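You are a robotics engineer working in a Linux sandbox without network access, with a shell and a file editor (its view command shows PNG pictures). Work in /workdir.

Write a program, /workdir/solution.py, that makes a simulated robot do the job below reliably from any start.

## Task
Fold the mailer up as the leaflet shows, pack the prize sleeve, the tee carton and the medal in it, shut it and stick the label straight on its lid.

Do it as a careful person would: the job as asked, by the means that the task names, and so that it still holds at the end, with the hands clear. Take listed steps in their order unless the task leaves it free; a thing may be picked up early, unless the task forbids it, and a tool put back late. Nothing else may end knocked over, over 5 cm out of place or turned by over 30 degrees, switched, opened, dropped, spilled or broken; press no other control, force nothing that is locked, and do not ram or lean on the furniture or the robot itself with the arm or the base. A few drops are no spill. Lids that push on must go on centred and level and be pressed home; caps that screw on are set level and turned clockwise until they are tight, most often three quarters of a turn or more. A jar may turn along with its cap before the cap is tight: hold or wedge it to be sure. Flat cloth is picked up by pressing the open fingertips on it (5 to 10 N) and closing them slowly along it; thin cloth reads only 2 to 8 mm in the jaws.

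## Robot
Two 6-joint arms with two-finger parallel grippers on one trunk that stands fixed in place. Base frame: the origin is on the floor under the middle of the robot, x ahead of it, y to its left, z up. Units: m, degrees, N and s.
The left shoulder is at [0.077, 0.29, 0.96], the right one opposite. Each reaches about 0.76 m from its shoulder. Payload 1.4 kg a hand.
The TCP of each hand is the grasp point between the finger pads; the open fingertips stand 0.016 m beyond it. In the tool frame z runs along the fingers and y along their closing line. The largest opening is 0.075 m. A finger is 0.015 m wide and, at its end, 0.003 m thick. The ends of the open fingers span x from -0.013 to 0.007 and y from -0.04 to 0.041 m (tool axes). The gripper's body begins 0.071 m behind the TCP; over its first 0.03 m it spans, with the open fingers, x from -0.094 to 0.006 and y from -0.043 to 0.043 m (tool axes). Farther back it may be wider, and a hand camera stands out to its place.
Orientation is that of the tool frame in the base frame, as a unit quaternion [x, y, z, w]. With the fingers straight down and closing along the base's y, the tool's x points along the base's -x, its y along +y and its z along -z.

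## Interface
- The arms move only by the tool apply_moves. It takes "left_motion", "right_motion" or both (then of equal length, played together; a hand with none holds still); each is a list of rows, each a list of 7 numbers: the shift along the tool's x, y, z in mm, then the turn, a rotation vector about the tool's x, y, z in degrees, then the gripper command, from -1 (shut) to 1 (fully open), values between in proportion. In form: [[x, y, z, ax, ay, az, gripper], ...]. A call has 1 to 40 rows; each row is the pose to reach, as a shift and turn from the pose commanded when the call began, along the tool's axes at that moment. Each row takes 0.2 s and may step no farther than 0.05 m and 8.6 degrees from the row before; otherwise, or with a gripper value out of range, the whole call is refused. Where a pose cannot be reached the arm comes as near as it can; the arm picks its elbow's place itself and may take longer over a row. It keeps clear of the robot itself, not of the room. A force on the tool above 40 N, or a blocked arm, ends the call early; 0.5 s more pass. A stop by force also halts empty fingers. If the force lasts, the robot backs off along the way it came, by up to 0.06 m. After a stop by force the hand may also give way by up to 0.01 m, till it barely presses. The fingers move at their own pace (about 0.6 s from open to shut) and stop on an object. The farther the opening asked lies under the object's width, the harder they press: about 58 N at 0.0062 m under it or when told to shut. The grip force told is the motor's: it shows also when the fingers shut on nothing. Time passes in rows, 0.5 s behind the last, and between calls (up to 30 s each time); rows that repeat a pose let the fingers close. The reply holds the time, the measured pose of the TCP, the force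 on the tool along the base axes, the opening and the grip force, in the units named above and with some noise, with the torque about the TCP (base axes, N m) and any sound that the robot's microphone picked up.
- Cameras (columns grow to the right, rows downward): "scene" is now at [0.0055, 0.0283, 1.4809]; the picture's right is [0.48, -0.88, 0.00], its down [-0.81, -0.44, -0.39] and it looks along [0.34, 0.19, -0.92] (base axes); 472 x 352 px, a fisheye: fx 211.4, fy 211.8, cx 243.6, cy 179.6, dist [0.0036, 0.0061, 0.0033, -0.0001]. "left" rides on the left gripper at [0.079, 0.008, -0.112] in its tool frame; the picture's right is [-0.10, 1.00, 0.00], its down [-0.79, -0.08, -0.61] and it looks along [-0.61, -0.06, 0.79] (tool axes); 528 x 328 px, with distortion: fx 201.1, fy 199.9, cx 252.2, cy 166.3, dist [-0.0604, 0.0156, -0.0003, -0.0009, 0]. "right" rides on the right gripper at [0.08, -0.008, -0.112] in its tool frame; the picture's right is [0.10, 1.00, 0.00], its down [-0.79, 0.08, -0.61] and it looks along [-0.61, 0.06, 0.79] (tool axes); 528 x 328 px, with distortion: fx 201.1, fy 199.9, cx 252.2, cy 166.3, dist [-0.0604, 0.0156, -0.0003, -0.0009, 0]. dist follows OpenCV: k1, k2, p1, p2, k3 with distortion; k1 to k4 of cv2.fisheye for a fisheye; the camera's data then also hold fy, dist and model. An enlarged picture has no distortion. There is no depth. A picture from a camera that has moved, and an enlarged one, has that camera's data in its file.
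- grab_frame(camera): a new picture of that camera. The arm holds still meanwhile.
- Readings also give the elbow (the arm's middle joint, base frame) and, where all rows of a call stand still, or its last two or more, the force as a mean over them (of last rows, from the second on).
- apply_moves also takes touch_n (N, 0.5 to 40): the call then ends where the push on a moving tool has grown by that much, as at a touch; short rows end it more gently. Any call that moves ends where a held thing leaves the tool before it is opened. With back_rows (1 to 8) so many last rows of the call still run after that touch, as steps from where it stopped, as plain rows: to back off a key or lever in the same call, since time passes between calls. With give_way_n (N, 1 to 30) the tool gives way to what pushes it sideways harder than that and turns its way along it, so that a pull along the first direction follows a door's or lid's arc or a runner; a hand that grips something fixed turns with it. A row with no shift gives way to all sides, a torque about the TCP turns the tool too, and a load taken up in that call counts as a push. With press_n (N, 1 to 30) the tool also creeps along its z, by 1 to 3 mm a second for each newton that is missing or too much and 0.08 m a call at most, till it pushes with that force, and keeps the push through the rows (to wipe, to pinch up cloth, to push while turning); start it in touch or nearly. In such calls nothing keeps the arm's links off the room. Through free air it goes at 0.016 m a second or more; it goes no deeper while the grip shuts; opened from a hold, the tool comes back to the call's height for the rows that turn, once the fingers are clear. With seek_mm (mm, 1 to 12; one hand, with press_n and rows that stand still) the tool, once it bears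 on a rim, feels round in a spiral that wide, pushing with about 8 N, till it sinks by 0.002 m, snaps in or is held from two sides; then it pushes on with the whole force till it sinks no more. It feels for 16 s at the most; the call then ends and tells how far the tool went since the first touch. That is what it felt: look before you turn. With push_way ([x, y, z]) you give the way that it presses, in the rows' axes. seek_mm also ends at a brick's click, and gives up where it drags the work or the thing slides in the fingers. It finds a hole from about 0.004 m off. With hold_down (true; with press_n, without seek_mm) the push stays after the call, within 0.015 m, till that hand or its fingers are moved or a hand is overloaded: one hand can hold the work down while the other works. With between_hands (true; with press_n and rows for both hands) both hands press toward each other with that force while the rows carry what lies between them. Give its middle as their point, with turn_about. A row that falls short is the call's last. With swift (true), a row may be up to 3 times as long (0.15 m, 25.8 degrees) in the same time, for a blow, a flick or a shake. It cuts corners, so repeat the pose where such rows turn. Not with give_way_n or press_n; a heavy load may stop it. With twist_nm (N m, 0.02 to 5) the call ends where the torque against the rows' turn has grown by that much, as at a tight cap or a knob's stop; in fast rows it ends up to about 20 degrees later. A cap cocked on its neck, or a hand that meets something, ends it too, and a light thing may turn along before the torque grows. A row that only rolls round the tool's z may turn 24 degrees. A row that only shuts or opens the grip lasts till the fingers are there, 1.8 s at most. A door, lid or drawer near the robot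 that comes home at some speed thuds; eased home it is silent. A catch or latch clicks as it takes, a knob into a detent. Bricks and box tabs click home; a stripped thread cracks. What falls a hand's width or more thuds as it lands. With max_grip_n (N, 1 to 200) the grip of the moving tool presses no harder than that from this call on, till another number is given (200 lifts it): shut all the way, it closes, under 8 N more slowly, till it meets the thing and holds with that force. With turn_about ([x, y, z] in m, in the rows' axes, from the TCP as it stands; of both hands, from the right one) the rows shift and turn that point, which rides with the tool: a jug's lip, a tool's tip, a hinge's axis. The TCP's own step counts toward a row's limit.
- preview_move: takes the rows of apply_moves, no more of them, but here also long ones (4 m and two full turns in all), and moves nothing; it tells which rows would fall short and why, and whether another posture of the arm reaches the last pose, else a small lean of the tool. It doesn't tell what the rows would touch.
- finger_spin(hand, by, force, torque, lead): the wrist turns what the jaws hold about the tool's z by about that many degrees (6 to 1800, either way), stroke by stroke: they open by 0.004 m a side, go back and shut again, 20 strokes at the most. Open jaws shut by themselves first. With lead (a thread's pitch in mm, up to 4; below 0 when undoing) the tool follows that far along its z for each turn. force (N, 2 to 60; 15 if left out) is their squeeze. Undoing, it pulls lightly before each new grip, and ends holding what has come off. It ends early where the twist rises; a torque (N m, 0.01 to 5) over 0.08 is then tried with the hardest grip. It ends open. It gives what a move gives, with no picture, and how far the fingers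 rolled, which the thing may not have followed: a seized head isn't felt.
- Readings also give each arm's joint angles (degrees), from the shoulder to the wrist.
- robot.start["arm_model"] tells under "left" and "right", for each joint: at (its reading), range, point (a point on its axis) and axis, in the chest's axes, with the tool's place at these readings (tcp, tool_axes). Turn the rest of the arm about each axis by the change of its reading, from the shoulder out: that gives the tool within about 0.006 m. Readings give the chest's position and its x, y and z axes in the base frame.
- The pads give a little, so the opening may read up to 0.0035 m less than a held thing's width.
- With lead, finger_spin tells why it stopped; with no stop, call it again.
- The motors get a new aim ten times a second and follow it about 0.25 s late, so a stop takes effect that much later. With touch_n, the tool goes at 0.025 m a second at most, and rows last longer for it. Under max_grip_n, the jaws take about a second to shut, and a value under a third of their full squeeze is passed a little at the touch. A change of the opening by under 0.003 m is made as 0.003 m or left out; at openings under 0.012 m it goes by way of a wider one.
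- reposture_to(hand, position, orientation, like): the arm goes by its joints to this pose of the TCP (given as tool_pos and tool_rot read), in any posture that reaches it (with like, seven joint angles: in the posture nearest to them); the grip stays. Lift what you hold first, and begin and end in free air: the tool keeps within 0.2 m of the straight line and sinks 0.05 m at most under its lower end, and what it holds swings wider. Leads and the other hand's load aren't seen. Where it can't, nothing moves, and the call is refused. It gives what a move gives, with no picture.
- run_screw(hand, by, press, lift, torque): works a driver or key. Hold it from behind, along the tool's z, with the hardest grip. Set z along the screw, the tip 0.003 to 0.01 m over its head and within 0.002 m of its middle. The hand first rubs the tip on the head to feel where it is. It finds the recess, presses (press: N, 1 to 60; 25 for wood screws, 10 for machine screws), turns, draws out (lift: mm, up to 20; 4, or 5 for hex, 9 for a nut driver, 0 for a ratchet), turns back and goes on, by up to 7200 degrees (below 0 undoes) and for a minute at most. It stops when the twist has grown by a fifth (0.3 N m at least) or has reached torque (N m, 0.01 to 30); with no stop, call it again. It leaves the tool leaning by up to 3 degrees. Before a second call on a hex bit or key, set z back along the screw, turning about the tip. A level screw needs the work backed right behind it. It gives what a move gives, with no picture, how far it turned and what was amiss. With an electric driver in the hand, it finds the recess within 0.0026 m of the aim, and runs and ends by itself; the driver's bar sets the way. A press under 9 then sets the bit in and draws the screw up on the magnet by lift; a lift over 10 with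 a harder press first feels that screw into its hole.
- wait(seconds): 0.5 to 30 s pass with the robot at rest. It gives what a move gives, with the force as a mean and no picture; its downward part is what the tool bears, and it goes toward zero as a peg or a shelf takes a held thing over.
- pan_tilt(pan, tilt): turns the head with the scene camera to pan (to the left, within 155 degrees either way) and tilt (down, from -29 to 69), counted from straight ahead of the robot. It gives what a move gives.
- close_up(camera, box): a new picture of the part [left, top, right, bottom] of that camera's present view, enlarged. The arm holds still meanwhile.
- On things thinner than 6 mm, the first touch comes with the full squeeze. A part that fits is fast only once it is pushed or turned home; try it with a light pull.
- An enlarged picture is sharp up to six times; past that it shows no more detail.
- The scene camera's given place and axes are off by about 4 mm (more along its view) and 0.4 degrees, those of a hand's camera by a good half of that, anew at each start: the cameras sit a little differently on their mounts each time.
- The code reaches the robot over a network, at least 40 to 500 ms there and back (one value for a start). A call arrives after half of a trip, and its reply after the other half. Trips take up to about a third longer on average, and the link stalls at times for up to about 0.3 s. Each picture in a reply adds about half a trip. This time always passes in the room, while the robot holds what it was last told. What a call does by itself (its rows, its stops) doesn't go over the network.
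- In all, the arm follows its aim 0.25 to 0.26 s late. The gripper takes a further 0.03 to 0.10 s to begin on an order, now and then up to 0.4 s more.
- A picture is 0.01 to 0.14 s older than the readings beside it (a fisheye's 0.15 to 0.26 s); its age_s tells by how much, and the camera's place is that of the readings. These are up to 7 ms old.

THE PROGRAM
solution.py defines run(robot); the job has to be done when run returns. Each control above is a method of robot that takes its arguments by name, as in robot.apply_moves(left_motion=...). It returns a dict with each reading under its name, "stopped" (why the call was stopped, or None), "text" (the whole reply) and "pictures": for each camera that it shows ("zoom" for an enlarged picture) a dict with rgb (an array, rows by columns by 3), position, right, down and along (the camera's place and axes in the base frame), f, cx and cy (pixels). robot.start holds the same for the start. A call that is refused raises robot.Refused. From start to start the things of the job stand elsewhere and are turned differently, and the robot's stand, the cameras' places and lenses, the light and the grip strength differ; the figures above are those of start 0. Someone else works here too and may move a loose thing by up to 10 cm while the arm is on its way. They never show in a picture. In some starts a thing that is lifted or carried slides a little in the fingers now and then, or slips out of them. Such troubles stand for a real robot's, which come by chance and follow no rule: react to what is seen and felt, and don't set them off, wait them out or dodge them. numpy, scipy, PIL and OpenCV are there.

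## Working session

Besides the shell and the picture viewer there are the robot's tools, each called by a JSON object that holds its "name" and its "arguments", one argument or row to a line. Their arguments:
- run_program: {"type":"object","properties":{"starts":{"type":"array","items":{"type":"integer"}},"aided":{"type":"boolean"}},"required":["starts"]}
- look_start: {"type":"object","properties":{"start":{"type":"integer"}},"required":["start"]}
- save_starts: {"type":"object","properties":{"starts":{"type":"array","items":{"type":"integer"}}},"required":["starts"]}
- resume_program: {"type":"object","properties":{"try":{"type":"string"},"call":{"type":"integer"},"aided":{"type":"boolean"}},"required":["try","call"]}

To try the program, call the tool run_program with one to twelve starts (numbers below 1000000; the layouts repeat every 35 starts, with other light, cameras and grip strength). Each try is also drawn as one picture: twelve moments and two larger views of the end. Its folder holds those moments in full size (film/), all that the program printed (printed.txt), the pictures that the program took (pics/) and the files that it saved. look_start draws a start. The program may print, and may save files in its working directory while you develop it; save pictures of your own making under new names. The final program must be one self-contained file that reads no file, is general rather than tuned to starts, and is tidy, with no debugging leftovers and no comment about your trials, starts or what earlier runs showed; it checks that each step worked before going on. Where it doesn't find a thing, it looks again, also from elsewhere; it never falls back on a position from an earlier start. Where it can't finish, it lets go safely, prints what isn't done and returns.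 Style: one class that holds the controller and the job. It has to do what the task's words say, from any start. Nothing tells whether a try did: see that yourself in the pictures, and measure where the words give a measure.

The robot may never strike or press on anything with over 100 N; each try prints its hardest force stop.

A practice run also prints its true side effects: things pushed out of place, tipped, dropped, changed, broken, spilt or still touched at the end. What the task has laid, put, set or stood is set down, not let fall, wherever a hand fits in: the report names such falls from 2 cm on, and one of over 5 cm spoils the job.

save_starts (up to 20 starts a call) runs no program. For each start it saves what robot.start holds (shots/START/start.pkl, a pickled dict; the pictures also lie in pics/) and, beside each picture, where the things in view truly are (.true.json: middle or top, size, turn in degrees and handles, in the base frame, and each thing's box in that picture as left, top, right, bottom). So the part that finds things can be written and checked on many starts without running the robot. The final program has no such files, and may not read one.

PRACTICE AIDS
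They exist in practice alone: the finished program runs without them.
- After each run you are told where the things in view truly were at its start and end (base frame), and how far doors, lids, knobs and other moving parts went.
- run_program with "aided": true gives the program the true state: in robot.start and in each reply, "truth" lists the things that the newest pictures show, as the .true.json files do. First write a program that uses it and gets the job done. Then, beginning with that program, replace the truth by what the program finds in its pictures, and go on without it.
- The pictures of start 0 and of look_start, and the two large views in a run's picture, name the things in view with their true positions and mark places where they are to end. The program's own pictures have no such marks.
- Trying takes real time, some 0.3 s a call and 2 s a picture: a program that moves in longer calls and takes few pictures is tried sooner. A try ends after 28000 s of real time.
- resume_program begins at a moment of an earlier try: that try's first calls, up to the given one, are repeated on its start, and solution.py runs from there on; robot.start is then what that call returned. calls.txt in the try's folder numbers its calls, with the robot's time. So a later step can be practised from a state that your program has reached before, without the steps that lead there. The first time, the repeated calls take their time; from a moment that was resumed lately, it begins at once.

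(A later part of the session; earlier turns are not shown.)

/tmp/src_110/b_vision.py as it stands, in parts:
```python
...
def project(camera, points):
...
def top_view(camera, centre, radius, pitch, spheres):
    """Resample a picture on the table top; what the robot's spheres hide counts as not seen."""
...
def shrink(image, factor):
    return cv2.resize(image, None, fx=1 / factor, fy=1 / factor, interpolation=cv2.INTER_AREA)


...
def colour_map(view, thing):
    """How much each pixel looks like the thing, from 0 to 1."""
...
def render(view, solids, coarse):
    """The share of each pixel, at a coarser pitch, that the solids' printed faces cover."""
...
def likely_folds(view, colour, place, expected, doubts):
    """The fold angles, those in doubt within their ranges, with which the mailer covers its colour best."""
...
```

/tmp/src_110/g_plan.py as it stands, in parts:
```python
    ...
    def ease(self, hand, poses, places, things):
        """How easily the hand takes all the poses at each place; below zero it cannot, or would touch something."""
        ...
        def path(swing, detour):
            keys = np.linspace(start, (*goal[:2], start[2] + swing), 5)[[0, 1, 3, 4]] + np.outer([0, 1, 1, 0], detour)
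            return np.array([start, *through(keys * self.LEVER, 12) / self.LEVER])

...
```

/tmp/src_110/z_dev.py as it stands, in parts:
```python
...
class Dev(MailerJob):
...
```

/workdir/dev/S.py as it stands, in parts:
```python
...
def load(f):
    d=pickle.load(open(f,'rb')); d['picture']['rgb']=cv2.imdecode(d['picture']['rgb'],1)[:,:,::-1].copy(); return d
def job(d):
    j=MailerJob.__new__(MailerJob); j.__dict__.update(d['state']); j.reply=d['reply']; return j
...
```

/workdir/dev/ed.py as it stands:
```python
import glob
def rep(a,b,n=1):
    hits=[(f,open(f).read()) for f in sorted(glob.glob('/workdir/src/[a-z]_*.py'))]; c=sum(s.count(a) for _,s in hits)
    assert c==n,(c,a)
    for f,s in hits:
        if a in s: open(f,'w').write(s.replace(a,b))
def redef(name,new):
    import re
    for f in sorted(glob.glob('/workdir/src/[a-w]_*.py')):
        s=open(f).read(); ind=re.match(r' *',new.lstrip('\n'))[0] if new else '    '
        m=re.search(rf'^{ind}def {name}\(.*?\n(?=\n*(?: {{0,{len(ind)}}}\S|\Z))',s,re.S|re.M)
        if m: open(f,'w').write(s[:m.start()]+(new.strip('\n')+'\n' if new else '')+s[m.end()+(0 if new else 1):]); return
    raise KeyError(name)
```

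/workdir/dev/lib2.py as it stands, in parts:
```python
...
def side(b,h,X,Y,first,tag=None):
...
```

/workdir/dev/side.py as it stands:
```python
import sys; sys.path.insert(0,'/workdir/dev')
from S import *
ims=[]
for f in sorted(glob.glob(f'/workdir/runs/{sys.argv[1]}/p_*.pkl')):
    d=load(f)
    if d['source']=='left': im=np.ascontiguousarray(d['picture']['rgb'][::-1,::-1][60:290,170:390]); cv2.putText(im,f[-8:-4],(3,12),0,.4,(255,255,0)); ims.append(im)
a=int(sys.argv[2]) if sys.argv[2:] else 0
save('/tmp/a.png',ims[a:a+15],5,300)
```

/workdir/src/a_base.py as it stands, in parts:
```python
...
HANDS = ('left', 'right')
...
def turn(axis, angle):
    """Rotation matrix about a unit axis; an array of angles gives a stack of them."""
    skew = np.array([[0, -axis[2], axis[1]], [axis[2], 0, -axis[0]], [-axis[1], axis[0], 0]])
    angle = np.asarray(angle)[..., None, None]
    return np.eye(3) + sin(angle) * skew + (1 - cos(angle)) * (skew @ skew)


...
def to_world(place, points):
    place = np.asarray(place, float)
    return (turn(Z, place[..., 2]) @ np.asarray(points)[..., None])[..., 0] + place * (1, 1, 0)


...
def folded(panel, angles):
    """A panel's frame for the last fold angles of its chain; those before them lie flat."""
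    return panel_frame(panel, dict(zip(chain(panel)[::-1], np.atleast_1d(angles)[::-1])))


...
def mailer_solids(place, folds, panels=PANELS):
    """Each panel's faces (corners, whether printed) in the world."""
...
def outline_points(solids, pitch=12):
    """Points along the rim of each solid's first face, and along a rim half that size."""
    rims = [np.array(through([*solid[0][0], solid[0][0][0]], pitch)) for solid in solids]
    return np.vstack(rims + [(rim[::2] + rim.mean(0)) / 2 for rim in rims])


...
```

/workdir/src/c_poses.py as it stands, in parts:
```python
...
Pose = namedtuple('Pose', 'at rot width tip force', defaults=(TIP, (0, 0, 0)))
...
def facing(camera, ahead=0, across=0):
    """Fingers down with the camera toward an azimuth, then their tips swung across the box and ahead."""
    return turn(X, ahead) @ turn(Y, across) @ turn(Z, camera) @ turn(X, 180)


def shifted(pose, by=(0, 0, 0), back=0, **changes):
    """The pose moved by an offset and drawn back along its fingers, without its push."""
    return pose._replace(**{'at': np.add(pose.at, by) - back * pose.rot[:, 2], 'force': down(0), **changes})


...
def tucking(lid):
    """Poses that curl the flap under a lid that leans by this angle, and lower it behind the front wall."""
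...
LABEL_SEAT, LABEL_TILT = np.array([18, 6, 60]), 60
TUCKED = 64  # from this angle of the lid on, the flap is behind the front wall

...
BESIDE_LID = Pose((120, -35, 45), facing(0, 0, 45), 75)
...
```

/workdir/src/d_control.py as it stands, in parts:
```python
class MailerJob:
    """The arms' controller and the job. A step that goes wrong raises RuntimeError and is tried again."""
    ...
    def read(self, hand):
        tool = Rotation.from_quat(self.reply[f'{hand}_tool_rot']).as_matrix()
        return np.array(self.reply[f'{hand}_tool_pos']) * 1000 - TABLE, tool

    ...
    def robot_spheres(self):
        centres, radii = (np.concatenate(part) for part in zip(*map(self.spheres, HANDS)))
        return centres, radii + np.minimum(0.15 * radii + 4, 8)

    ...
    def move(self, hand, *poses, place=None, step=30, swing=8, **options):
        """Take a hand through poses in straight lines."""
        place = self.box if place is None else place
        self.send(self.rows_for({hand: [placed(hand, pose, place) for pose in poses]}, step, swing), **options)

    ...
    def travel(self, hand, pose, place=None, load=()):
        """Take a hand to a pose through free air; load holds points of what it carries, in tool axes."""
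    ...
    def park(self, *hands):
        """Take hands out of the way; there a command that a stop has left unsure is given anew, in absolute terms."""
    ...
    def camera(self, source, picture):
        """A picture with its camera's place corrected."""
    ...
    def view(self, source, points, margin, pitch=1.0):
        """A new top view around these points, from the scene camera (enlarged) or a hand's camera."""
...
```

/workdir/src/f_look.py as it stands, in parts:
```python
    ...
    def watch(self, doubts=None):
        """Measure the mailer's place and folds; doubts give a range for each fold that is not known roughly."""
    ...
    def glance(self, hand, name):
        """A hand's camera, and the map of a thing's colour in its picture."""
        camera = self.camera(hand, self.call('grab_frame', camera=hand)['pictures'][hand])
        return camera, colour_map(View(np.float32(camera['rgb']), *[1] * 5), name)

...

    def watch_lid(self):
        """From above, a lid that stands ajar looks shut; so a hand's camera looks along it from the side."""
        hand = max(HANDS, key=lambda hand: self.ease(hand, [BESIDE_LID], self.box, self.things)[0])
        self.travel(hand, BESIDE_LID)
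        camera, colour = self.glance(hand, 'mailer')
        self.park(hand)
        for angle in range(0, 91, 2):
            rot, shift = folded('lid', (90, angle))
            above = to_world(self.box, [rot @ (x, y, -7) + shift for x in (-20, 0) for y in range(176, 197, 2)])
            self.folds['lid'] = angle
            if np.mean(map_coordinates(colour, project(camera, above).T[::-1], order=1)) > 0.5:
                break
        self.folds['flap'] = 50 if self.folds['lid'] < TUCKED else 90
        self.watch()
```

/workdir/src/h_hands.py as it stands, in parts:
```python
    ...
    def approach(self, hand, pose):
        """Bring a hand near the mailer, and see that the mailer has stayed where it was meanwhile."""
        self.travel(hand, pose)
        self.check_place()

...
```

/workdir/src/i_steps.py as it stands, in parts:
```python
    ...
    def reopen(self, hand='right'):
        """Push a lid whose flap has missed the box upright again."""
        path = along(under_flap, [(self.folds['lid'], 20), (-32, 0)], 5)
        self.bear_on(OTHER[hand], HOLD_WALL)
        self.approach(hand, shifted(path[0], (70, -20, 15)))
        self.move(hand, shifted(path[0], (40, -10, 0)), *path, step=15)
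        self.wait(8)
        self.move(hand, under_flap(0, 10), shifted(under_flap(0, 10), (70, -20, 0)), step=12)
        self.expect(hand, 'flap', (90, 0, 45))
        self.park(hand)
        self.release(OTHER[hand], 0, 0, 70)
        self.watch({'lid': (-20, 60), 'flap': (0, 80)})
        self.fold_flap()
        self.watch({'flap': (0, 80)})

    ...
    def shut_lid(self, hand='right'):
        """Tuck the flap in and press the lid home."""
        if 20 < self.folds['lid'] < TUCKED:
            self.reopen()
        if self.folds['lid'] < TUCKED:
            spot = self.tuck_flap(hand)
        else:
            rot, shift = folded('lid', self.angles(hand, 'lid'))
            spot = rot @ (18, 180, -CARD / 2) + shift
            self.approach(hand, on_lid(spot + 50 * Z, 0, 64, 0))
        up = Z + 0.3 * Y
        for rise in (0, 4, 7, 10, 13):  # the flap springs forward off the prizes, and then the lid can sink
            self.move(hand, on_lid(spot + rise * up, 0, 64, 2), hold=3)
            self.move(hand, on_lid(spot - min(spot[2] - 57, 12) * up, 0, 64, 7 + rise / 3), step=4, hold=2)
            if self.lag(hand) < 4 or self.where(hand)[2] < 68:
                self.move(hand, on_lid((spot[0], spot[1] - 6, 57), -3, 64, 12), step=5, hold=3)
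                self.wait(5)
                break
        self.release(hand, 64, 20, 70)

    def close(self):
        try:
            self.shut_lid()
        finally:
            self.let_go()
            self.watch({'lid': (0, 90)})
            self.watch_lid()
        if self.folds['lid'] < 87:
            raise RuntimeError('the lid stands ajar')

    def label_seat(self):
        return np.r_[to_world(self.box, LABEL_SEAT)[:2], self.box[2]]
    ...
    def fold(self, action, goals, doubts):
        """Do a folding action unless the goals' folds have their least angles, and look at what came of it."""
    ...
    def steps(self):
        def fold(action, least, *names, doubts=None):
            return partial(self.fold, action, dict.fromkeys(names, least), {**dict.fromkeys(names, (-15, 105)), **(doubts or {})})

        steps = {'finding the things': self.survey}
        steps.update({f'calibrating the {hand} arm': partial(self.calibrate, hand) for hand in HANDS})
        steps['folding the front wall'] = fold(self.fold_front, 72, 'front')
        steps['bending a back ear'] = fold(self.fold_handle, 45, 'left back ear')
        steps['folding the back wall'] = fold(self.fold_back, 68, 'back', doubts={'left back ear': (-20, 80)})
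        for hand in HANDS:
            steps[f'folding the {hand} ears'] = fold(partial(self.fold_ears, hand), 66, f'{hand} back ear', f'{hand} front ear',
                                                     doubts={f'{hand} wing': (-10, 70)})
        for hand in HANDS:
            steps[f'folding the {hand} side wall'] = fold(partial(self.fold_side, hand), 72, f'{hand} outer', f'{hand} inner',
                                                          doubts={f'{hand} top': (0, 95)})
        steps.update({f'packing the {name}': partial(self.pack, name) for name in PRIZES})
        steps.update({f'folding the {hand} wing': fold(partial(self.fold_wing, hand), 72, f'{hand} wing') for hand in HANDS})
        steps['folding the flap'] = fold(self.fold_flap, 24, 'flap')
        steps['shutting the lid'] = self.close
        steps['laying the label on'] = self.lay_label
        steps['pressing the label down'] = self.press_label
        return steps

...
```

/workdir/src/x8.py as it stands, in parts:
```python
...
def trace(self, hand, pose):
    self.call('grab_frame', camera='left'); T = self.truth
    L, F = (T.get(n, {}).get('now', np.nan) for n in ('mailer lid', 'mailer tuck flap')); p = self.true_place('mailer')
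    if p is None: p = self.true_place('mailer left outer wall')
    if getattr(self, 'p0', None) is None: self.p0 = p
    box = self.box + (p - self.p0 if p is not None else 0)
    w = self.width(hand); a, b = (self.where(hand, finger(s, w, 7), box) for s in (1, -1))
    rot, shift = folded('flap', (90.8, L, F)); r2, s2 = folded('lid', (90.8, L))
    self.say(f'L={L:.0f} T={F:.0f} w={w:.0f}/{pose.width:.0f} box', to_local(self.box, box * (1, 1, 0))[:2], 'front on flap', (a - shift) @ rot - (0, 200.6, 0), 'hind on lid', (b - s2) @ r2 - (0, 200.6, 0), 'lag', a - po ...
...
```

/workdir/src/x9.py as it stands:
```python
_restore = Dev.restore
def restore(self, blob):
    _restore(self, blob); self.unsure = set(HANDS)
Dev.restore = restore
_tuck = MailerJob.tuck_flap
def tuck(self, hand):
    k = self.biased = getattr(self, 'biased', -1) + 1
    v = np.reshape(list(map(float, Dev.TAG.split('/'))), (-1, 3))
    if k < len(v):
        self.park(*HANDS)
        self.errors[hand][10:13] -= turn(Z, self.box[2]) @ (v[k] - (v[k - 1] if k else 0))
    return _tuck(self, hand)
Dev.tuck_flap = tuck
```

View /workdir/runs/125_start157/film.png

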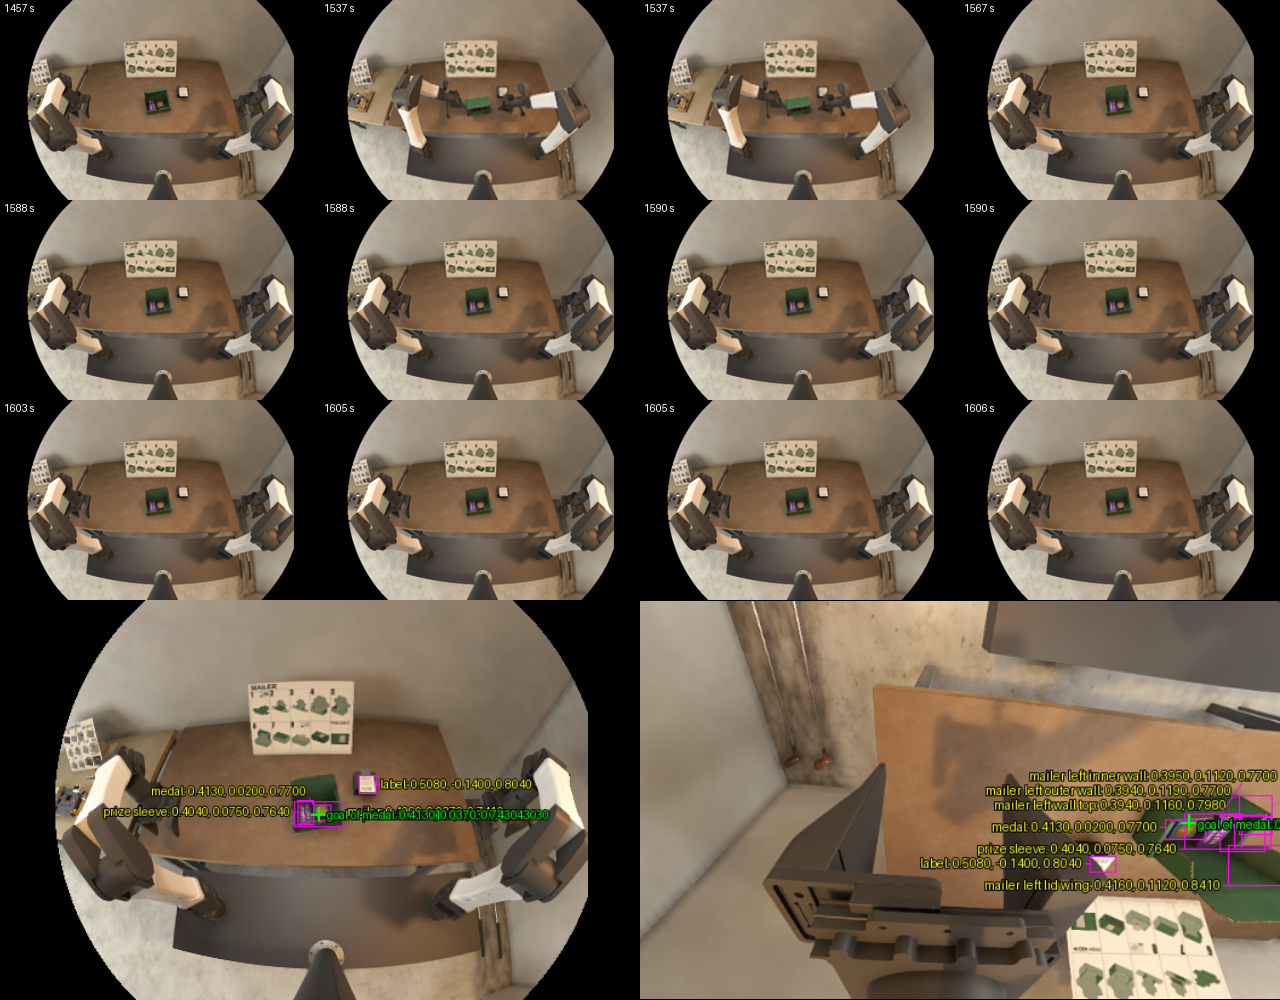

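```bash
cd /workdir; sed -n '/^def render/,$p' src/b_vision.py; sed -n '/^def project/,/^def top_view/p' src/b_vision.py; sed -n '/^def mailer_solids/,/^def thing_solids/p' src/a_base.py; cat > /tmp/t.py <<'E'
exec(open('dev/S.py').read())
fs=[]
for f in sorted(glob.glob('runs/1[012]*/p_0[4-9]*.pkl')):
    if os.path.getsize(f)>0:
        d=pickle.load(open(f,'rb'))
        if 'watch_lid>glance' in d['stack']: fs.append(f)
print(len(fs)); pickle.dump(fs,open('/tmp/lidpics.pkl','wb'))
sel=[f for f in fs if f[5:8] in ('121','125','118','124')]+fs[3:5]
ims=[cv2.putText(load(f)['picture']['rgb'],f[5:],(5,15),0,0.5,(255,255,0)) for f in sel[:6]]
cv2.imwrite('/tmp/a.png',np.vstack([np.hstack(ims[i:i+3]) for i in (0,3)])[:,:,::-1])
E
python3 /tmp/t.py
```

```text
def render(view, solids, coarse):
    """The share of each pixel, at a coarser pitch, that the solids' printed faces cover."""
    fine = 4
    canvas = np.zeros((len(view.seen) // coarse * fine,) * 2, np.uint8)
    for solid in sorted(solids, key=lambda faces: -norm(faces[0][0].mean(0) - view.eye)):
        for face, printed in solid:
            corners = (shadow(view.eye, face) - view.corner) * fine / coarse / view.pitch - 0.5
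            if cv2.contourArea(corners.astype(np.float32), oriented=True) > 0:
                cv2.fillPoly(canvas, [np.round(corners * 16).astype(np.int32)], 255 * printed, shift=4)
    return shrink(canvas, fine) / np.float32(255)


def missing(view, name, place, base=0):
    """Whether the view shows that a prize is not at this place."""
    top = render(view, [thing_solids(name, place, base)[0][:1]], 1) * view.seen
    return np.sum(top * colour_map(view, name)) < 0.3 * np.sum(top)


def likely_folds(view, colour, place, expected, doubts):
    """The fold angles, those in doubt within their ranges, with which the mailer covers its colour best."""
    def best(trials, coarse):
        vote = shrink((2 * colour - 1) * view.seen, coarse) * (coarse * view.pitch) ** 2
        return max(trials, key=lambda trial: np.sum(vote * render(view, mailer_solids(place, trial), coarse))
                   - sum(min(abs(trial[name] - expected[name]), 40) for name in doubts) * 2)

    def angles(name, step):
        return [expected[name], *np.linspace(*doubts[name], int(np.ptp(doubts[name]) / step) + 2)]

    folds = best([dict(expected, **dict(zip(doubts, trial))) for trial in product(*(angles(name, 24) for name in doubts))], 4)
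    for name in doubts:
        folds = best([dict(folds, **{name: angle}) for angle in angles(name, 4)], 2)
    return folds


def search(view, colour, solids_at, near, yaws, coarse):
    """The place, among these yaws and all shifts in view, at which a shape covers its colour best."""
    vote = shrink((colour - 0.25) * view.seen, coarse)
    half, found = len(vote) // 2, []
    for yaw in yaws:
        score = cv2.matchTemplate(np.pad(vote, half), render(view, solids_at((*near[:2], yaw)), coarse), cv2.TM_CCORR)
        _, best, _, shift = cv2.minMaxLoc(score)
        found.append((best, *(near[:2] + (np.array(shift) - half) * coarse * view.pitch), yaw))
    return np.array(max(found)[1:])


def sample(view, image, points):
    pixels = np.float32((points[..., :2] - view.corner) / view.pitch - 0.5)
    return map_coordinates(image, [pixels[..., 1], pixels[..., 0]], order=1)


def fit(view, colour, solids_for, guess, spread, reaches=(12, 7, 4, 2.5), start=None):
    """Refine a shape's parameters by the colour's edges, looked for ever nearer to the shape's own.

    Gives the parameters, their covariance, and the share of the shape's edges in view that were found.
    """
    def corners(parameters):
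        return shadow(view.eye, np.vstack([face for solid in solids_for(parameters) for face, printed in solid if printed]))

    guess, prior = np.array(guess, float), np.diag(np.r_[spread, 0.7] ** -2)  # the last is the edges' common inset
    values = guess.copy() if start is None else np.array(start, float)
    ends = np.cumsum([0] + [len(face) for solid in solids_for(values) for face, printed in solid if printed])
    following = np.concatenate([np.roll(np.arange(a, b), -1) for a, b in zip(ends, ends[1:])])
    for reach in reaches:
        now, shape = corners(values), render(view, solids_for(values), 1)
        sides = now[following] - now
        counts = np.minimum(norm(sides) // 4, 80).astype(int)
        edge = np.repeat(np.arange(len(now)), counts)
        along = np.concatenate([(np.arange(n) + 1) / (n + 1) for n in counts])[:, None]
        points, normals = now[edge] + sides[edge] * along, sides[edge, ::-1] * (1, -1) / norm(sides[edge])[:, None]
        shown = (sample(view, shape, points - normals * view.pitch) - sample(view, shape, points + normals * view.pitch) > 0.7) \
            & (sample(view, view.seen, points - 4 * normals) * sample(view, view.seen, points + 4 * normals) > 0.99)
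        if shown.sum() < 12:
            return guess, np.linalg.inv(prior)[:-1, :-1], 0.0
        edge, along, points, normals = edge[shown], along[shown], points[shown], normals[shown]
        blur = 0.4 + 0.4 * (norm(points - view.eye[:2]) ** 2 / view.eye[2] + view.eye[2]) / view.focal
        offsets = (reach + 3 * blur[:, None]) * np.linspace(-1, 1, 61)

        def profile(shift):
            return sample(view, colour * view.seen, points[:, None] + (offsets + shift)[..., None] * normals[:, None])

        inside = profile(-0.5 - blur[:, None])
        drop = inside - profile(0.5 + blur[:, None])
        strength = drop * (inside > 0.65) * (1 - 0.6 * np.linspace(-1, 1, 61) ** 2)
        best = np.arange(len(points)), strength.argmax(1)
        peak = np.maximum(drop - 0.6 * drop[best][:, None], 0) * (abs(offsets - offsets[best][:, None]) < 1 + 2 * blur[:, None])
        found, measured = strength[best] > 0.25, (peak * offsets).sum(1) / (peak.sum(1) + 1e-9)
        moves = np.array([corners(values + step) - now for step in 0.01 * np.eye(len(values))]) * 100
        slopes = np.vstack([((moves[:, edge] * (1 - along) + moves[:, following[edge]] * along) * normals).sum(-1), blur])
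        change = np.zeros(len(slopes))
        for _ in range(6):
            weights = found / (1 + ((measured - change @ slopes) / (blur + reach / 5)) ** 2) / (1.5 * blur) ** 2
            covariance = np.linalg.inv(slopes * weights @ slopes.T + prior)
            change = covariance @ (slopes * weights @ measured - prior @ np.r_[values - guess, 0])
        values += change[:-1]
    return values, covariance[:-1, :-1], np.mean(found & (abs(measured - change @ slopes) < 1 + blur))


def project(camera, points):
    offset = (np.asarray(points) + TABLE) / 1000 - camera['position']
    x, y, z = (offset @ camera[axis] for axis in ('right', 'down', 'along'))
    k = camera.get('dist', np.zeros(5))
    if camera.get('model') == 'fisheye':
        radius = np.hypot(x, y) + 1e-9
        angle = np.arctan2(radius, z)
        scale = angle * np.polyval([*k[::-1], 1], angle ** 2) / radius
        x, y = x * scale, y * scale
    else:
        x, y = x / np.maximum(z, 1e-3), y / np.maximum(z, 1e-3)
        r2 = np.minimum(x * x + y * y, 4)
        scale = 1 + k[0] * r2 + k[1] * r2 ** 2 + np.clip(2 * (k[2] * y + k[3] * x), -0.1, 0.1)
        x, y = x * scale + k[3] * r2, y * scale + k[2] * r2
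    return np.stack([camera['cx'] + camera['f'] * x, camera['cy'] + camera.get('fy', camera['f']) * y], -1)


def top_view(camera, centre, radius, pitch, spheres):
def mailer_solids(place, folds, panels=PANELS):
    """Each panel's faces (corners, whether printed) in the world."""
    solids = []
    for hand in HANDS:
        own = {panel: folds.get(crease(panel, hand), 0) for panel in PANELS}
        axes = turn(Z, place[2]) * (SIDE[hand], 1, 1)
        for panel in panels:
            if hand == 'right' or panel not in MIDDLE_PANELS:
                rot, shift = panel_frame(panel, own)
                rot, shift = (axes @ rot).T, axes @ shift + (place[0], place[1], 0)
                solids.append([(face[::SIDE[hand]] @ rot + shift, printed) for face, printed in FACES[panel]])
    return solids


def thing_solids(name, place, base=0, slope=0):
40
```

View /tmp/a.png

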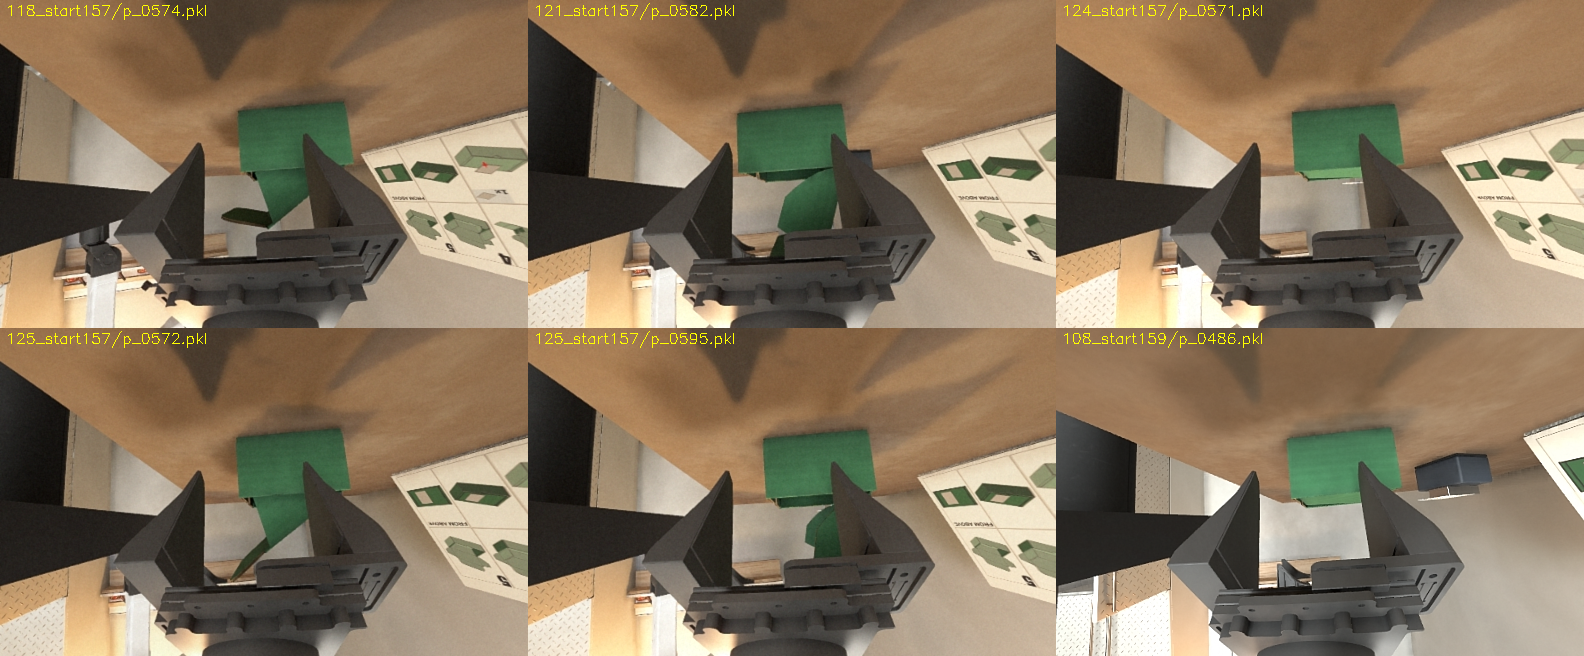

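```bash
cd /workdir; python3 - <<'E'
exec(open('dev/ed.py').read())
rep('''def likely_folds(view, colour, place, expected, doubts):
    """The fold angles, those in doubt within their ranges, with which the mailer covers its colour best."""
    def best(trials, coarse):
        vote = shrink((2 * colour - 1) * view.seen, coarse) * (coarse * view.pitch) ** 2
        return max(trials, key=lambda trial: np.sum(vote * render(view, mailer_solids(place, trial), coarse))
''','''def likely_folds(view, colour, place, expected, doubts, slack=0):
    """The fold angles, those in doubt within their ranges, with which the mailer covers its colour best near a place."""
    def best(trials, coarse):
        vote = np.float32(np.pad(shrink((2 * colour - 1) * view.seen, coarse), slack // coarse) * (coarse * view.pitch) ** 2)
        return max(trials, key=lambda trial: cv2.matchTemplate(vote, render(view, mailer_solids(place, trial), coarse), cv2.TM_CCORR).max()
''')
E
cat > /tmp/t.py <<'E'
exec(open('dev/S.py').read())
import time
for f in sorted(glob.glob('runs/1[012]*/p_0[4-9]*.pkl')):
    d=pickle.load(open(f,'rb'))
    if d['stack'].startswith('close') and d['stack'].endswith('watch>view') and ('watch_lid' not in d['stack'] or f[5:8] in('121','125')):
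        d=load(f); j=job(d); j.leaflet=None
        cam=j.camera('scene',d['picture']); v=top_view(cam,j.box[:2]+(40,0),220,1.0,j.robot_spheres()); c=colour_map(v,'mailer')
        t=time.time(); r=likely_folds(v,c,j.box,j.folds,{'lid':(-15,90),'flap':(-10,90)},60)
        T=d['truth']; print(f[5:].replace('start','').replace('.pkl','').replace('/p',''),f"{j.folds['lid']:.0f},{j.folds['flap']:.0f}>{r['lid']:.0f},{r['flap']:.0f}",*(T[n]['now'] for n in('mailer lid','mailer tuck flap') if n in T),end=' | ')
print(time.time()-t)
E
python3 /tmp/t.py
```

```text
100_91_0499 90,90>90,90 | 101_91_0483 -0,57>47,57 | 101_91_0485 -0,57>47,48 | 101_91_0531 90,90>90,90 | 102_91_0486 -0,57>63,57 | 102_91_0488 -0,57>63,57 | 102_91_0490 -0,57>63,57 | 102_91_0535 90,90>78,90 | 103_91_0486 90,90>67,90 | 103_91_0532 90,90>78,90 | 104_91_0483 90,90>67,90 | 104_91_0534 90,90>55,86 | 105_103_0502 90,90>78,90 | 105_105_0513 90,90>71,90 | 105_115_0536 90,90>78,90 | 105_116_0513 90,90>90,90 | 105_131_0513 90,90>90,90 | 105_133_0504 90,90>90,90 | 106_108_0530 90,90>78,90 52.7 | 106_108_0551 90,90>74,90 52.4 | 106_108_0572 90,90>78,90 52.4 | 106_108_0593 90,90>78,-6 52.4 | 106_140_0505 90,90>78,90 | 106_141_0485 90,90>90,90 | 106_142_0489 90,90>78,90 | 106_144_0484 90,90>90,90 | 106_145_0493 90,90>90,90 | 106_146_0469 90,90>90,90 | 106_87_0527 90,90>90,90 | 107_147_0506 90,90>71,90 | 107_148_0512 90,90>90,90 | 107_149_0455 90,90>90,90 | 107_150_0537 90,90>78,90 | 107_152_0498 90,90>90,90 | 107_153_0501 90,90>90,90 | 107_154_0512 90,90>71,90 | 108_155_0484 90,90>90,90 | 108_156_0495 90,90>90,90 | 108_158_0496 90,90>90,90 | 108_159_0484 90,90>90,90 | 108_160_0500 90,90>90,90 | 108_161_0487 90,90>90,90 | 108_162_0609 90,90>90,90 | 108_163_0506 90,90>90,90 | 109_164_0520 90,90>90,90 | 109_165_0497 90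,90>78,90 | 109_166_0579 90,90>90,90 | 109_167_0501 90,90>90,90 | 109_168_0495 90,90>90,90 | 109_169_0497 90,90>90,90 | 109_171_0526 90,90>90,90 | 110_143_0523 90,90>78,90 | 110_157_0565 90,90>47,32 61.4 | 110_157_0586 90,90>74,90 47.2 | 110_157_0607 90,90>78,90 47.1 | 110_157_0628 90,90>78,90 47.1 | 110_157_0649 90,90>71,28 47.1 | 110_166_0541 90,90>90,90 | 110_170_0494 90,90>90,90 | 110_171_0475 90,90>78,90 | 110_172_0500 90,90>90,90 | 110_173_0509 90,90>90,90 | 110_174_0505 90,90>90,90 | 112_157_0565 90,90>43,32 60.1 | 112_157_0583 0,45>1,32 | 112_157_0592 -0,41>1,41 | 112_157_0602 0,50>0,28 | 112_157_0620 90,90>78,90 | 112_157_0638 0,45>1,52 | 112_157_0649 0,50>0,28 | 112_157_0669 90,90>90,78 | 114_157_0568 90,90>90,90 | 115_157_0567 90,90>78,90 | 116_157_0567 90,90>90,90 | 118_157_0572 90,90>78,90 | 120_157_0569 90,90>90,90 | 121_157_0580 90,90>28,-6 | 121_157_0585 38,50>28,-10 | 121_157_0587 38,50>28,-10 | 121_157_0589 38,50>28,-10 | 123_157_0569 90,90>78,90 | 124_157_0569 90,90>90,90 | 125_157_0570 90,90>47,28 -5.2 | 125_157_0575 56,50>51,9 -5.2 | 125_157_0587 0,45>4,-6 | 125_157_0593 -1,39>-3,40 | 125_157_0597 30,50>8,5 | 125_157_0599 30,50>8,5 | 125_157_0601 30,50>8,5 | 125_157_0606 30,50>8,5 | 125_157_0608 30,50>8,5 | 125_157_0610 30,50>8,5 | 0.3765523433685303
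```

```bash
cd /workdir; sed -i "s/'lid':(-15,90)/'lid':(-15,25)/; s/T=d\['truth'\]; print/T=d['truth']\n        if r['lid']!=90 or r['flap']!=90: print/" /tmp/t.py; python3 /tmp/t.py
```

```text
101_91_0483 -0,57>25,17 | 101_91_0485 -0,57>25,17 | 102_91_0486 -0,57>25,17 | 102_91_0488 -0,57>25,17 | 102_91_0490 -0,57>25,17 | 110_157_0565 90,90>90,78 61.4 | 112_157_0565 90,90>90,78 60.1 | 112_157_0583 0,45>0,32 | 112_157_0592 -0,41>-0,44 | 112_157_0602 0,50>-0,28 | 112_157_0638 0,45>0,52 | 112_157_0649 0,50>-0,52 | 112_157_0669 90,90>90,78 | 121_157_0580 90,90>21,75 | 121_157_0585 38,50>25,-6 | 121_157_0587 38,50>25,-2 | 121_157_0589 38,50>25,-2 | 125_157_0575 56,50>56,-6 -5.2 | 125_157_0587 0,45>7,-10 | 125_157_0593 -1,39>-1,36 | 125_157_0597 30,50>7,9 | 125_157_0599 30,50>7,9 | 125_157_0601 30,50>7,9 | 125_157_0606 30,50>7,9 | 125_157_0608 30,50>7,9 | 125_157_0610 30,50>7,9 | 0.25111985206604004
```

```bash
cd /workdir; python3 - <<'E'
exec(open('dev/ed.py').read())
redef('watch_lid','''    def watch_lid(self):
        """Measure the mailer when its lid may have sprung open and its flap may stand anyhow."""
        view = self.view('scene', outline_points(mailer_solids(self.box, self.folds)), 120)
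        self.folds = likely_folds(view, colour_map(view, 'mailer'), self.box, self.folds, {'lid': (-15, 25), 'flap': (-10, 90)}, 100)
        self.watch()

    def sight_lid(self):
        """From above, a lid that stands ajar looks shut; so a hand's camera looks along it from the side."""
        hand = max(HANDS, key=lambda hand: self.ease(hand, [BESIDE_LID], self.box, self.things)[0])
        self.travel(hand, BESIDE_LID)
        camera, colour = self.glance(hand, 'mailer')
        self.park(hand)
        for angle in range(30, 91, 2):
            rot, shift = folded('lid', (90, angle))
            above = to_world(self.box, [rot @ (x, y, -7) + shift for x in (-20, 0) for y in range(176, 197, 2)])
            self.folds['lid'] = angle
            if np.mean(map_coordinates(colour, project(camera, above).T[::-1], order=1)) > 0.5:
                break
''')
rep('''            self.watch({'lid': (0, 90)})
            self.watch_lid()
''','''            self.watch_lid()
            if self.folds['lid'] > 40:
                self.sight_lid()
                self.watch_lid()
''')
rep("        self.watch({'lid': (-20, 60), 'flap': (0, 80)})\n","        self.watch_lid()\n")
rep("        if 20 < self.folds['lid'] < TUCKED:\n","        if self.folds['lid'] < TUCKED and (self.folds['lid'] > 20 or self.folds['flap'] < CREASED):\n")
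rep("fold(self.fold_flap, 24, 'flap')","fold(self.fold_flap, CREASED, 'flap')")
rep("TUCKED = 64 ","CREASED = 24  # from this angle of the flap on, a finger can curl it\nTUCKED = 64 ")
E
dev/mk x=x9.py from=110_157:552::0/-8/8/0/0/-5 stop=17 tries=3
```

```text
(no output)
```

{"name": "resume_program", "arguments": {
  "try": "110_start157",
  "call": 552,
  "aided": true
}}

```text
start 157: the program ran to its end; ended at 1827 s after 121 calls; force stops 0; side effects: none; picture: runs/126_start157/film.png
truly, at the start (base frame, m): mailer middle [0.467, 0.063, 0.741], turned 16.0 degrees; prize sleeve middle [0.584, 0.356, 0.761], turned 58.0 degrees; mailer inside top [0.466, 0.067, 0.743], turned 16.0 degrees; tee carton middle [0.414, 0.441, 0.749], turned -123.0 degrees; medal middle [0.408, -0.268, 0.749], turned 116.0 degrees; label middle [0.508, -0.14, 0.804], turned -90.0 degrees; mailer left lid wing middle [0.335, 0.184, 0.741], turned to 0.0 degrees (shut 90.0, open 0.0); mailer left back ear middle [0.349, 0.107, 0.741], turned to 0.0 degrees (shut 90.0, open 0.0); mailer lid middle [0.424, 0.21, 0.741], turned to -0.0 degrees (shut 90.0, open 0.0); mailer left wall top middle [0.329, 0.022, 0.741], turned to -0.0 degrees (shut 90.0, open 0.0); mailer left inner wall middle [0.299, 0.014, 0.741], turned to -0.0 degrees (shut 90.0, open 0.0); mailer left outer wall middle [0.36, 0.031, 0.741], turned to -0.0 degrees (shut 90.0, open 0.0); mailer tuck flap middle [0.404, 0.279, 0.741], turned to -0.0 degrees (shut 90.0, open 0.0); mailer back wall middle [0.445, 0.137, 0.741], turned to -0.0 degrees (shut 90.0, open 0.0); mailer left front ear middle [0.391, -0.039, 0.741], turned to -0.0 degrees (shut 90.0, open 0.0); mailer right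 lid wing middle [0.513, 0.236, 0.741], turned to 0.0 degrees (shut 90.0, open 0.0)
truly, at the end (base frame, m): mailer middle [0.445, 0.044, 0.741], turned -67.0 degrees; prize sleeve middle [0.43, 0.082, 0.764], turned 23.0 degrees; medal middle [0.469, 0.037, 0.77], turned -157.0 degrees; label middle [0.508, -0.14, 0.804], turned -90.0 degrees; mailer left wall top middle [0.413, 0.118, 0.798], turned to 93.4 degrees (shut 90.0, open 0.0); mailer left lid wing middle [0.414, 0.11, 0.809], turned to 88.0 degrees (shut 90.0, open 0.0); mailer left outer wall middle [0.412, 0.121, 0.77], turned to 89.5 degrees (shut 90.0, open 0.0); mailer left front ear middle [0.388, 0.107, 0.768], turned to 89.4 degrees (shut 90.0, open 0.0); mailer left inner wall middle [0.415, 0.114, 0.77], turned to 85.8 degrees (shut 90.0, open 0.0)
truly, parts that move: mailer left lid wing turns from 90 (shut) to 0 (open) degrees: 0 at the start, 0 to 88.8 on the way, 88 at the end; mailer left back ear turns from 90 (shut) to 0 (open) degrees: 0 at the start, 0 to 0 on the way, 0 at the end; mailer lid turns from 90 (shut) to 0 (open) degrees: -0 at the start, -21.2 to 88.7 on the way, 53.2 at the end; mailer left wall top turns from 90 (shut) to 0 (open) degrees: -0 at the start, -0 to 94.8 on the way, 93.4 at the end; mailer left inner wall turns from 90 (shut) to 0 (open) degrees: -0 at the start, -0 to 85.9 on the way, 85.8 at the end; mailer left outer wall turns from 90 (shut) to 0 (open) degrees: -0 at the start, -0 to 90.4 on the way, 89.5 at the end; mailer tuck flap turns from 90 (shut) to 0 (open) degrees: -0 at the start, -55.1 to 101.2 on the way, 47.8 at the end; mailer back wall turns from 90 (shut) to 0 (open) degrees: -0 at the start, -0 to 91.4 on the way, 91.2 at the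 end
retry 577 shutting the lid : the lid stands ajar
retry 621 shutting the lid : the lid stands ajar
retry 673 shutting the lid : the lid stands ajar
halt at 16
```

```bash
cd /workdir; grep -v "left the tool" runs/126_start157/log.txt | cut -c1-130
```

```text
[552 1458s] == STEP 16 shutting the lid
[571 1515s] watch [409.6  44.5 -79.5] m0.83 err [-4.4  4.5 -0.5] tilt 0 F=90 B=90 L=90 T=90(-16) Lo=88 Ro=89 Lt=80(95) Rt=76 Li=93
[577 1526s] watch [410.2  45.  -79.4] m0.66 err [-3.8  5.  -0.4] tilt 0 F=90 B=91 L=56 T=-3(-16) Lo=88 Ro=89 Lt=80(95) Rt=76 Li=93
[577 1526s] FAILED shutting the lid : the lid stands ajar / None []
[577 1526s] == STEP 16 shutting the lid
[590 1567s] watch [410.5  45.  -79.5] m0.81 err [-3.5  5.  -0.5] tilt 0 F=90 B=91 T=-10 Lo=88 Ro=89 Lt=80(95) Rt=76 Li=93(85) Ri=1
[595 1580s] grip close>shut_lid>reopen>fold_flap>take>clamp>check_grip right 2.1
[601 1604s] watch [446.2  51.7 -79.9] m0.50 err [-3.8  4.7  0.1] tilt 0 F=90 B=92 T=46 Lo=88 Ro=89 Lt=80(95) Rt=76 Li=93(85) Ri=10
[616 1656s] watch [453.   56.7 -79. ] m0.92 err [-4.   4.7 -0. ] tilt 0 F=91 B=91 L=91 T=89 Lo=88 Ro=89 Lt=80(95) Rt=76 Li=93(85) 
[621 1666s] watch [453.   56.6 -79. ] m0.92 err [-4.   4.6  0. ] tilt 0 F=91 B=92 L=55 T=23 Lo=88 Ro=89 Lt=79(95) Rt=75 Li=93(85) 
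[621 1666s] FAILED shutting the lid : the lid stands ajar / None []
[621 1666s] == STEP 16 shutting the lid
[634 1707s] watch [455.6  57.8 -77.7] m0.84 err [-3.4  4.8  0.3] tilt 0 F=91 B=95 L=-17 T=34 Lo=88 Ro=89 Lt=79(95) Rt=75 Li=93(84)
[639 1720s] grip close>shut_lid>reopen>fold_flap>stage>take>clamp>check_grip left 9.1
[640 1723s] grip close>shut_lid>reopen>fold_flap>stage>carry>check_grip left 9.1
[643 1730s] watch [416.7  40.9 -76.2] m0.82 err [-3.3  4.9 -0.2] tilt 0 F=90 B=95 L=-16 T=35 Lo=88 Ro=89 Lt=79(93) Rt=75 Li=93(86)
[647 1740s] grip close>shut_lid>reopen>fold_flap>take>clamp>check_grip right 2.1
[653 1763s] watch [416.8  41.3 -76.2] m0.87 err [-3.2  5.3 -0.2] tilt 0 F=90 B=88 T=59 Lo=87 Ro=89 Lt=79(93) Rt=75 Li=94(86) Ri=10
[668 1814s] watch [441.4  50.  -66.9] m0.49 err [-3.6  6.   0.1] tilt 0 F=91 B=91 L=90 T=90 Lo=89 Ro=89 Lt=79(93) Rt=74 Li=94(86) 
[673 1825s] watch [441.5  49.8 -67. ] m0.87 err [-3.5  5.8  0. ] tilt 0 F=91 B=92 L=52 T=62 Lo=86(90) Ro=89 Lt=79(93) Rt=74 Li=93(
[673 1825s] FAILED shutting the lid : the lid stands ajar / None []
[673 1825s] END real 506 cpu 10
```

```bash
cd /workdir; cat src/x9.py > src/x10.py; sed -n '/^def trace/,/^Dev.trace/p' src/x8.py >> src/x10.py; cat >> src/x10.py <<'E'
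def tuck2(self, hand):
    if getattr(self, 'biased', -1) < 0: return tuck(self, hand)
    self.park(*HANDS)
    v = np.reshape(list(map(float, Dev.TAG.split('/'))), (-1, 3))
    self.errors[hand][10:13] -= turn(Z, self.box[2]) @ (v[1] - v[0])
    path = tucking(self.folds['lid'] + 1.6 * (self.folds['back'] - 90.5))
    self.travel('left', Pose((170, -10, 110), facing(0, 0, 45), 75))
    self.approach(hand, shifted(path[0], (70, -10, 35)))
    self.move(hand, shifted(path[0], (30, 5, 28)), shifted(path[0], (0, 4, 10)), path[0], step=12, hold=1, max_grip_n=20)
    self.trace(hand, path[0])
    for i in range(0, len(path), 6):
        self.move(hand, *path[i:i + 6]); self.trace(hand, path[i:i + 6][-1])
    raise SystemExit
Dev.tuck_flap = tuck2
_close = MailerJob.close
Dev.close = lambda self: _close(self) if getattr(self, 'biased', -1) < 0 else self.shut_lid()
E
sed -i 's/raise SystemExit/raise Halt/' src/x10.py; dev/mk x=x10.py from=110_157:552::0/-8/8/0/0/-5 stop=17 tries=3
```

```text
(no output)
```

{"name": "resume_program", "arguments": {
  "try": "110_start157",
  "call": 552,
  "aided": true
}}

```text
start 157: the program ran to its end; ended at 1656 s after 82 calls; force stops 0; side effects: pz box lid is still touched; picture: runs/127_start157/film.png
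truly, at the start (base frame, m): mailer middle [0.467, 0.063, 0.741], turned 16.0 degrees; prize sleeve middle [0.584, 0.356, 0.761], turned 58.0 degrees; mailer inside top [0.466, 0.067, 0.743], turned 16.0 degrees; tee carton middle [0.414, 0.441, 0.749], turned -123.0 degrees; medal middle [0.408, -0.268, 0.749], turned 116.0 degrees; label middle [0.508, -0.14, 0.804], turned -90.0 degrees; mailer left lid wing middle [0.335, 0.184, 0.741], turned to 0.0 degrees (shut 90.0, open 0.0); mailer left back ear middle [0.349, 0.107, 0.741], turned to 0.0 degrees (shut 90.0, open 0.0); mailer lid middle [0.424, 0.21, 0.741], turned to -0.0 degrees (shut 90.0, open 0.0); mailer left wall top middle [0.329, 0.022, 0.741], turned to -0.0 degrees (shut 90.0, open 0.0); mailer left inner wall middle [0.299, 0.014, 0.741], turned to -0.0 degrees (shut 90.0, open 0.0); mailer left outer wall middle [0.36, 0.031, 0.741], turned to -0.0 degrees (shut 90.0, open 0.0); mailer tuck flap middle [0.404, 0.279, 0.741], turned to -0.0 degrees (shut 90.0, open 0.0); mailer back wall middle [0.445, 0.137, 0.741], turned to -0.0 degrees (shut 90.0, open 0.0); mailer left front ear middle [0.391, -0.039, 0.741], turned to -0.0 degrees (shut 90.0, open 0.0); mailer right lid wing middle [0.513, 0.236, 0.741], turned to 0.0 degrees (shut 90.0, open 0.0)
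truly, at the end (base frame, m): mailer middle [0.458, 0.053, 0.741], turned -81.0 degrees; prize sleeve middle [0.455, 0.091, 0.764], turned 9.0 degrees; mailer inside top [0.462, 0.053, 0.743], turned -81.0 degrees; tee carton middle [0.472, 0.029, 0.752], turned -171.0 degrees; medal middle [0.483, 0.038, 0.77], turned -171.0 degrees; label middle [0.508, -0.14, 0.804], turned -90.0 degrees; mailer lid middle [0.459, 0.053, 0.8], turned to 87.6 degrees (shut 90.0, open 0.0); mailer tuck flap middle [0.39, 0.041, 0.793], turned to 21.6 degrees (shut 90.0, open 0.0); mailer front wall middle [0.41, 0.045, 0.77], turned to 89.9 degrees (shut 90.0, open 0.0); mailer right wall top middle [0.471, -0.026, 0.798], turned to 93.9 degrees (shut 90.0, open 0.0); mailer right lid wing middle [0.47, -0.019, 0.779], turned to 88.8 degrees (shut 90.0, open 0.0); mailer right front ear middle [0.444, -0.031, 0.769], turned to 89.4 degrees (shut 90.0, open 0.0); mailer right inner wall middle [0.471, -0.023, 0.77], turned to 85.3 degrees (shut 90.0, open 0.0); mailer right outer wall middle [0.472, -0.03, 0.77], turned to 89.5 degrees (shut 90.0, open 0.0); mailer back wall middle [0.506, 0.061, 0.77], turned to 90.6 degrees (shut 90.0, open 0.0); mailer left lid wing middle [0.447, 0.124, 0.779], turned to 88.8 degrees (shut 90.0, open 0.0)
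truly, parts that move: mailer left lid wing turns from 90 (shut) to 0 (open) degrees: 0 at the start, 0 to 88.8 on the way, 88.8 at the end; mailer left back ear turns from 90 (shut) to 0 (open) degrees: 0 at the start, 0 to 0 on the way, 0 at the end; mailer lid turns from 90 (shut) to 0 (open) degrees: -0 at the start, -7.2 to 88.6 on the way, 87.6 at the end; mailer left wall top turns from 90 (shut) to 0 (open) degrees: -0 at the start, -0 to 94.8 on the way, 94.7 at the end; mailer left inner wall turns from 90 (shut) to 0 (open) degrees: -0 at the start, -0 to 84.5 on the way, 84.5 at the end; mailer left outer wall turns from 90 (shut) to 0 (open) degrees: -0 at the start, -0 to 89.7 on the way, 89.5 at the end; mailer tuck flap turns from 90 (shut) to 0 (open) degrees: -0 at the start, -53.5 to 75.6 on the way, 21.6 at the end; mailer back wall turns from 90 (shut) to 0 (open) degrees: -0 at the start, -0 to 91.4 on the way, 90.6 at the end
retry 577 shutting the lid : the lid stands ajar
halt at 16
```

```bash
cd /workdir; grep "L=.* w=" runs/127_start157/log.txt | cut -c1-200; python3 dev/side.py 127_start157
```

```text
[606 1616s] L=19 T=32 w=58/58 box [0. 0.] front on flap [ 18.6  17.7 -21.2] hind on lid [ 18.4  21.5 -66.7] lag [ 0.6  0.1 -0. ] push [ 0. -0. -0.]
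[608 1618s] L=19 T=32 w=58/56 box [0. 0.] front on flap [19.1 19.6 -8.4] hind on lid [ 19.1  13.2 -54.5] lag [ 1.1 -1.5 -3.8] push [ 0.   0.1 -0.9]
[610 1621s] L=25 T=33 w=56/55 box [0. 0.] front on flap [20.3 14.3 -8. ] hind on lid [ 20.5   0.6 -52.2] lag [ 2.3  0.5 -4.2] push [ 0.   0.2 -1.7]
[612 1624s] L=30 T=33 w=52/53 box [0. 0.] front on flap [20.7  8.7 -6.6] hind on lid [ 20.9 -10.9 -48.4] lag [ 2.7  3.1 -3.9] push [ 0.   0.3 -2.3]
[614 1627s] L=37 T=33 w=52/51 box [0. 0.] front on flap [22.   1.4 -4.5] hind on lid [ 22.1 -26.8 -45.6] lag [ 4.   2.8 -6.4] push [ 0.   0.6 -3. ]
[616 1630s] L=44 T=33 w=45/46 box [-1.   0.2] front on flap [22.9 -5.7 -2.9] hind on lid [ 23.2 -35.  -38. ] lag [ 4.9  2.6 -8.4] push [ 0.   0.8 -3.4]
[618 1633s] L=48 T=33 w=39/38 box [-1.   0.2] front on flap [ 22.8 -10.1  -1.8] hind on lid [ 22.9 -36.2 -32.8] lag [ 4.8  2.8 -6.4] push [ 0.   1.  -3.5]
[620 1636s] L=54 T=33 w=36/34 box [-0.8  1.2] front on flap [22.4 -9.9 -0.5] hind on lid [ 23.2 -37.3 -26.2] lag [ 4.4 -4.4 -6. ] push [ 0.   0.9 -3.7]
[622 1639s] L=55 T=33 w=30/30 box [-0.8  1.2] front on flap [ 22.1 -22.4  10. ] hind on lid [ 22.8 -48.1 -21.5] lag [  4.1   5.  -10.7] push [ 0.   0.9 -4.1]
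[624 1642s] L=60 T=33 w=26/26 box [-0.8  1.2] front on flap [ 22.8 -24.1  11.7] hind on lid [ 23.4 -47.4 -19.6] lag [ 4.8  4.  -9. ] push [ 0.   0.9 -4.5]
[626 1644s] L=68 T=33 w=26/25 box [-0.8  1.2] front on flap [ 24.2 -23.4  11.1] hind on lid [ 24.8 -46.4 -19.8] lag [ 6.2  2.5 -8.2] push [ 0.   1.  -4.5]
[628 1647s] L=77 T=33 w=26/26 box [-0.8  1.2] front on flap [ 24.8 -19.5   8.7] hind on lid [ 25.2 -42.6 -18.8] lag [ 6.8 -1.4 -9.6] push [ 0.   0.6 -4.4]
[630 1650s] L=86 T=31 w=26/27 box [-0.8  1.2] front on flap [ 23.  -11.7   3.8] hind on lid [ 23.4 -34.4 -16.7] lag [  5.   -8.3 -10.5] push [ 0.   0.  -4.7]
[632 1653s] L=87 T=23 w=29/30 box [-2.4  3.5] front on flap [ 22.  -13.6   2.1] hind on lid [ 22.4 -35.5 -22.2] lag [ 4.  -3.1  4.3] push [ 0.   0.  -5.2]
[634 1655s] L=88 T=22 w=32/32 box [-5.5  9.1] front on flap [ 22.6 -14.7   1.8] hind on lid [ 22.7 -36.6 -26.4] lag [ 4.6 -1.2 12.3] push [ 0.   0.  -5.5]
```

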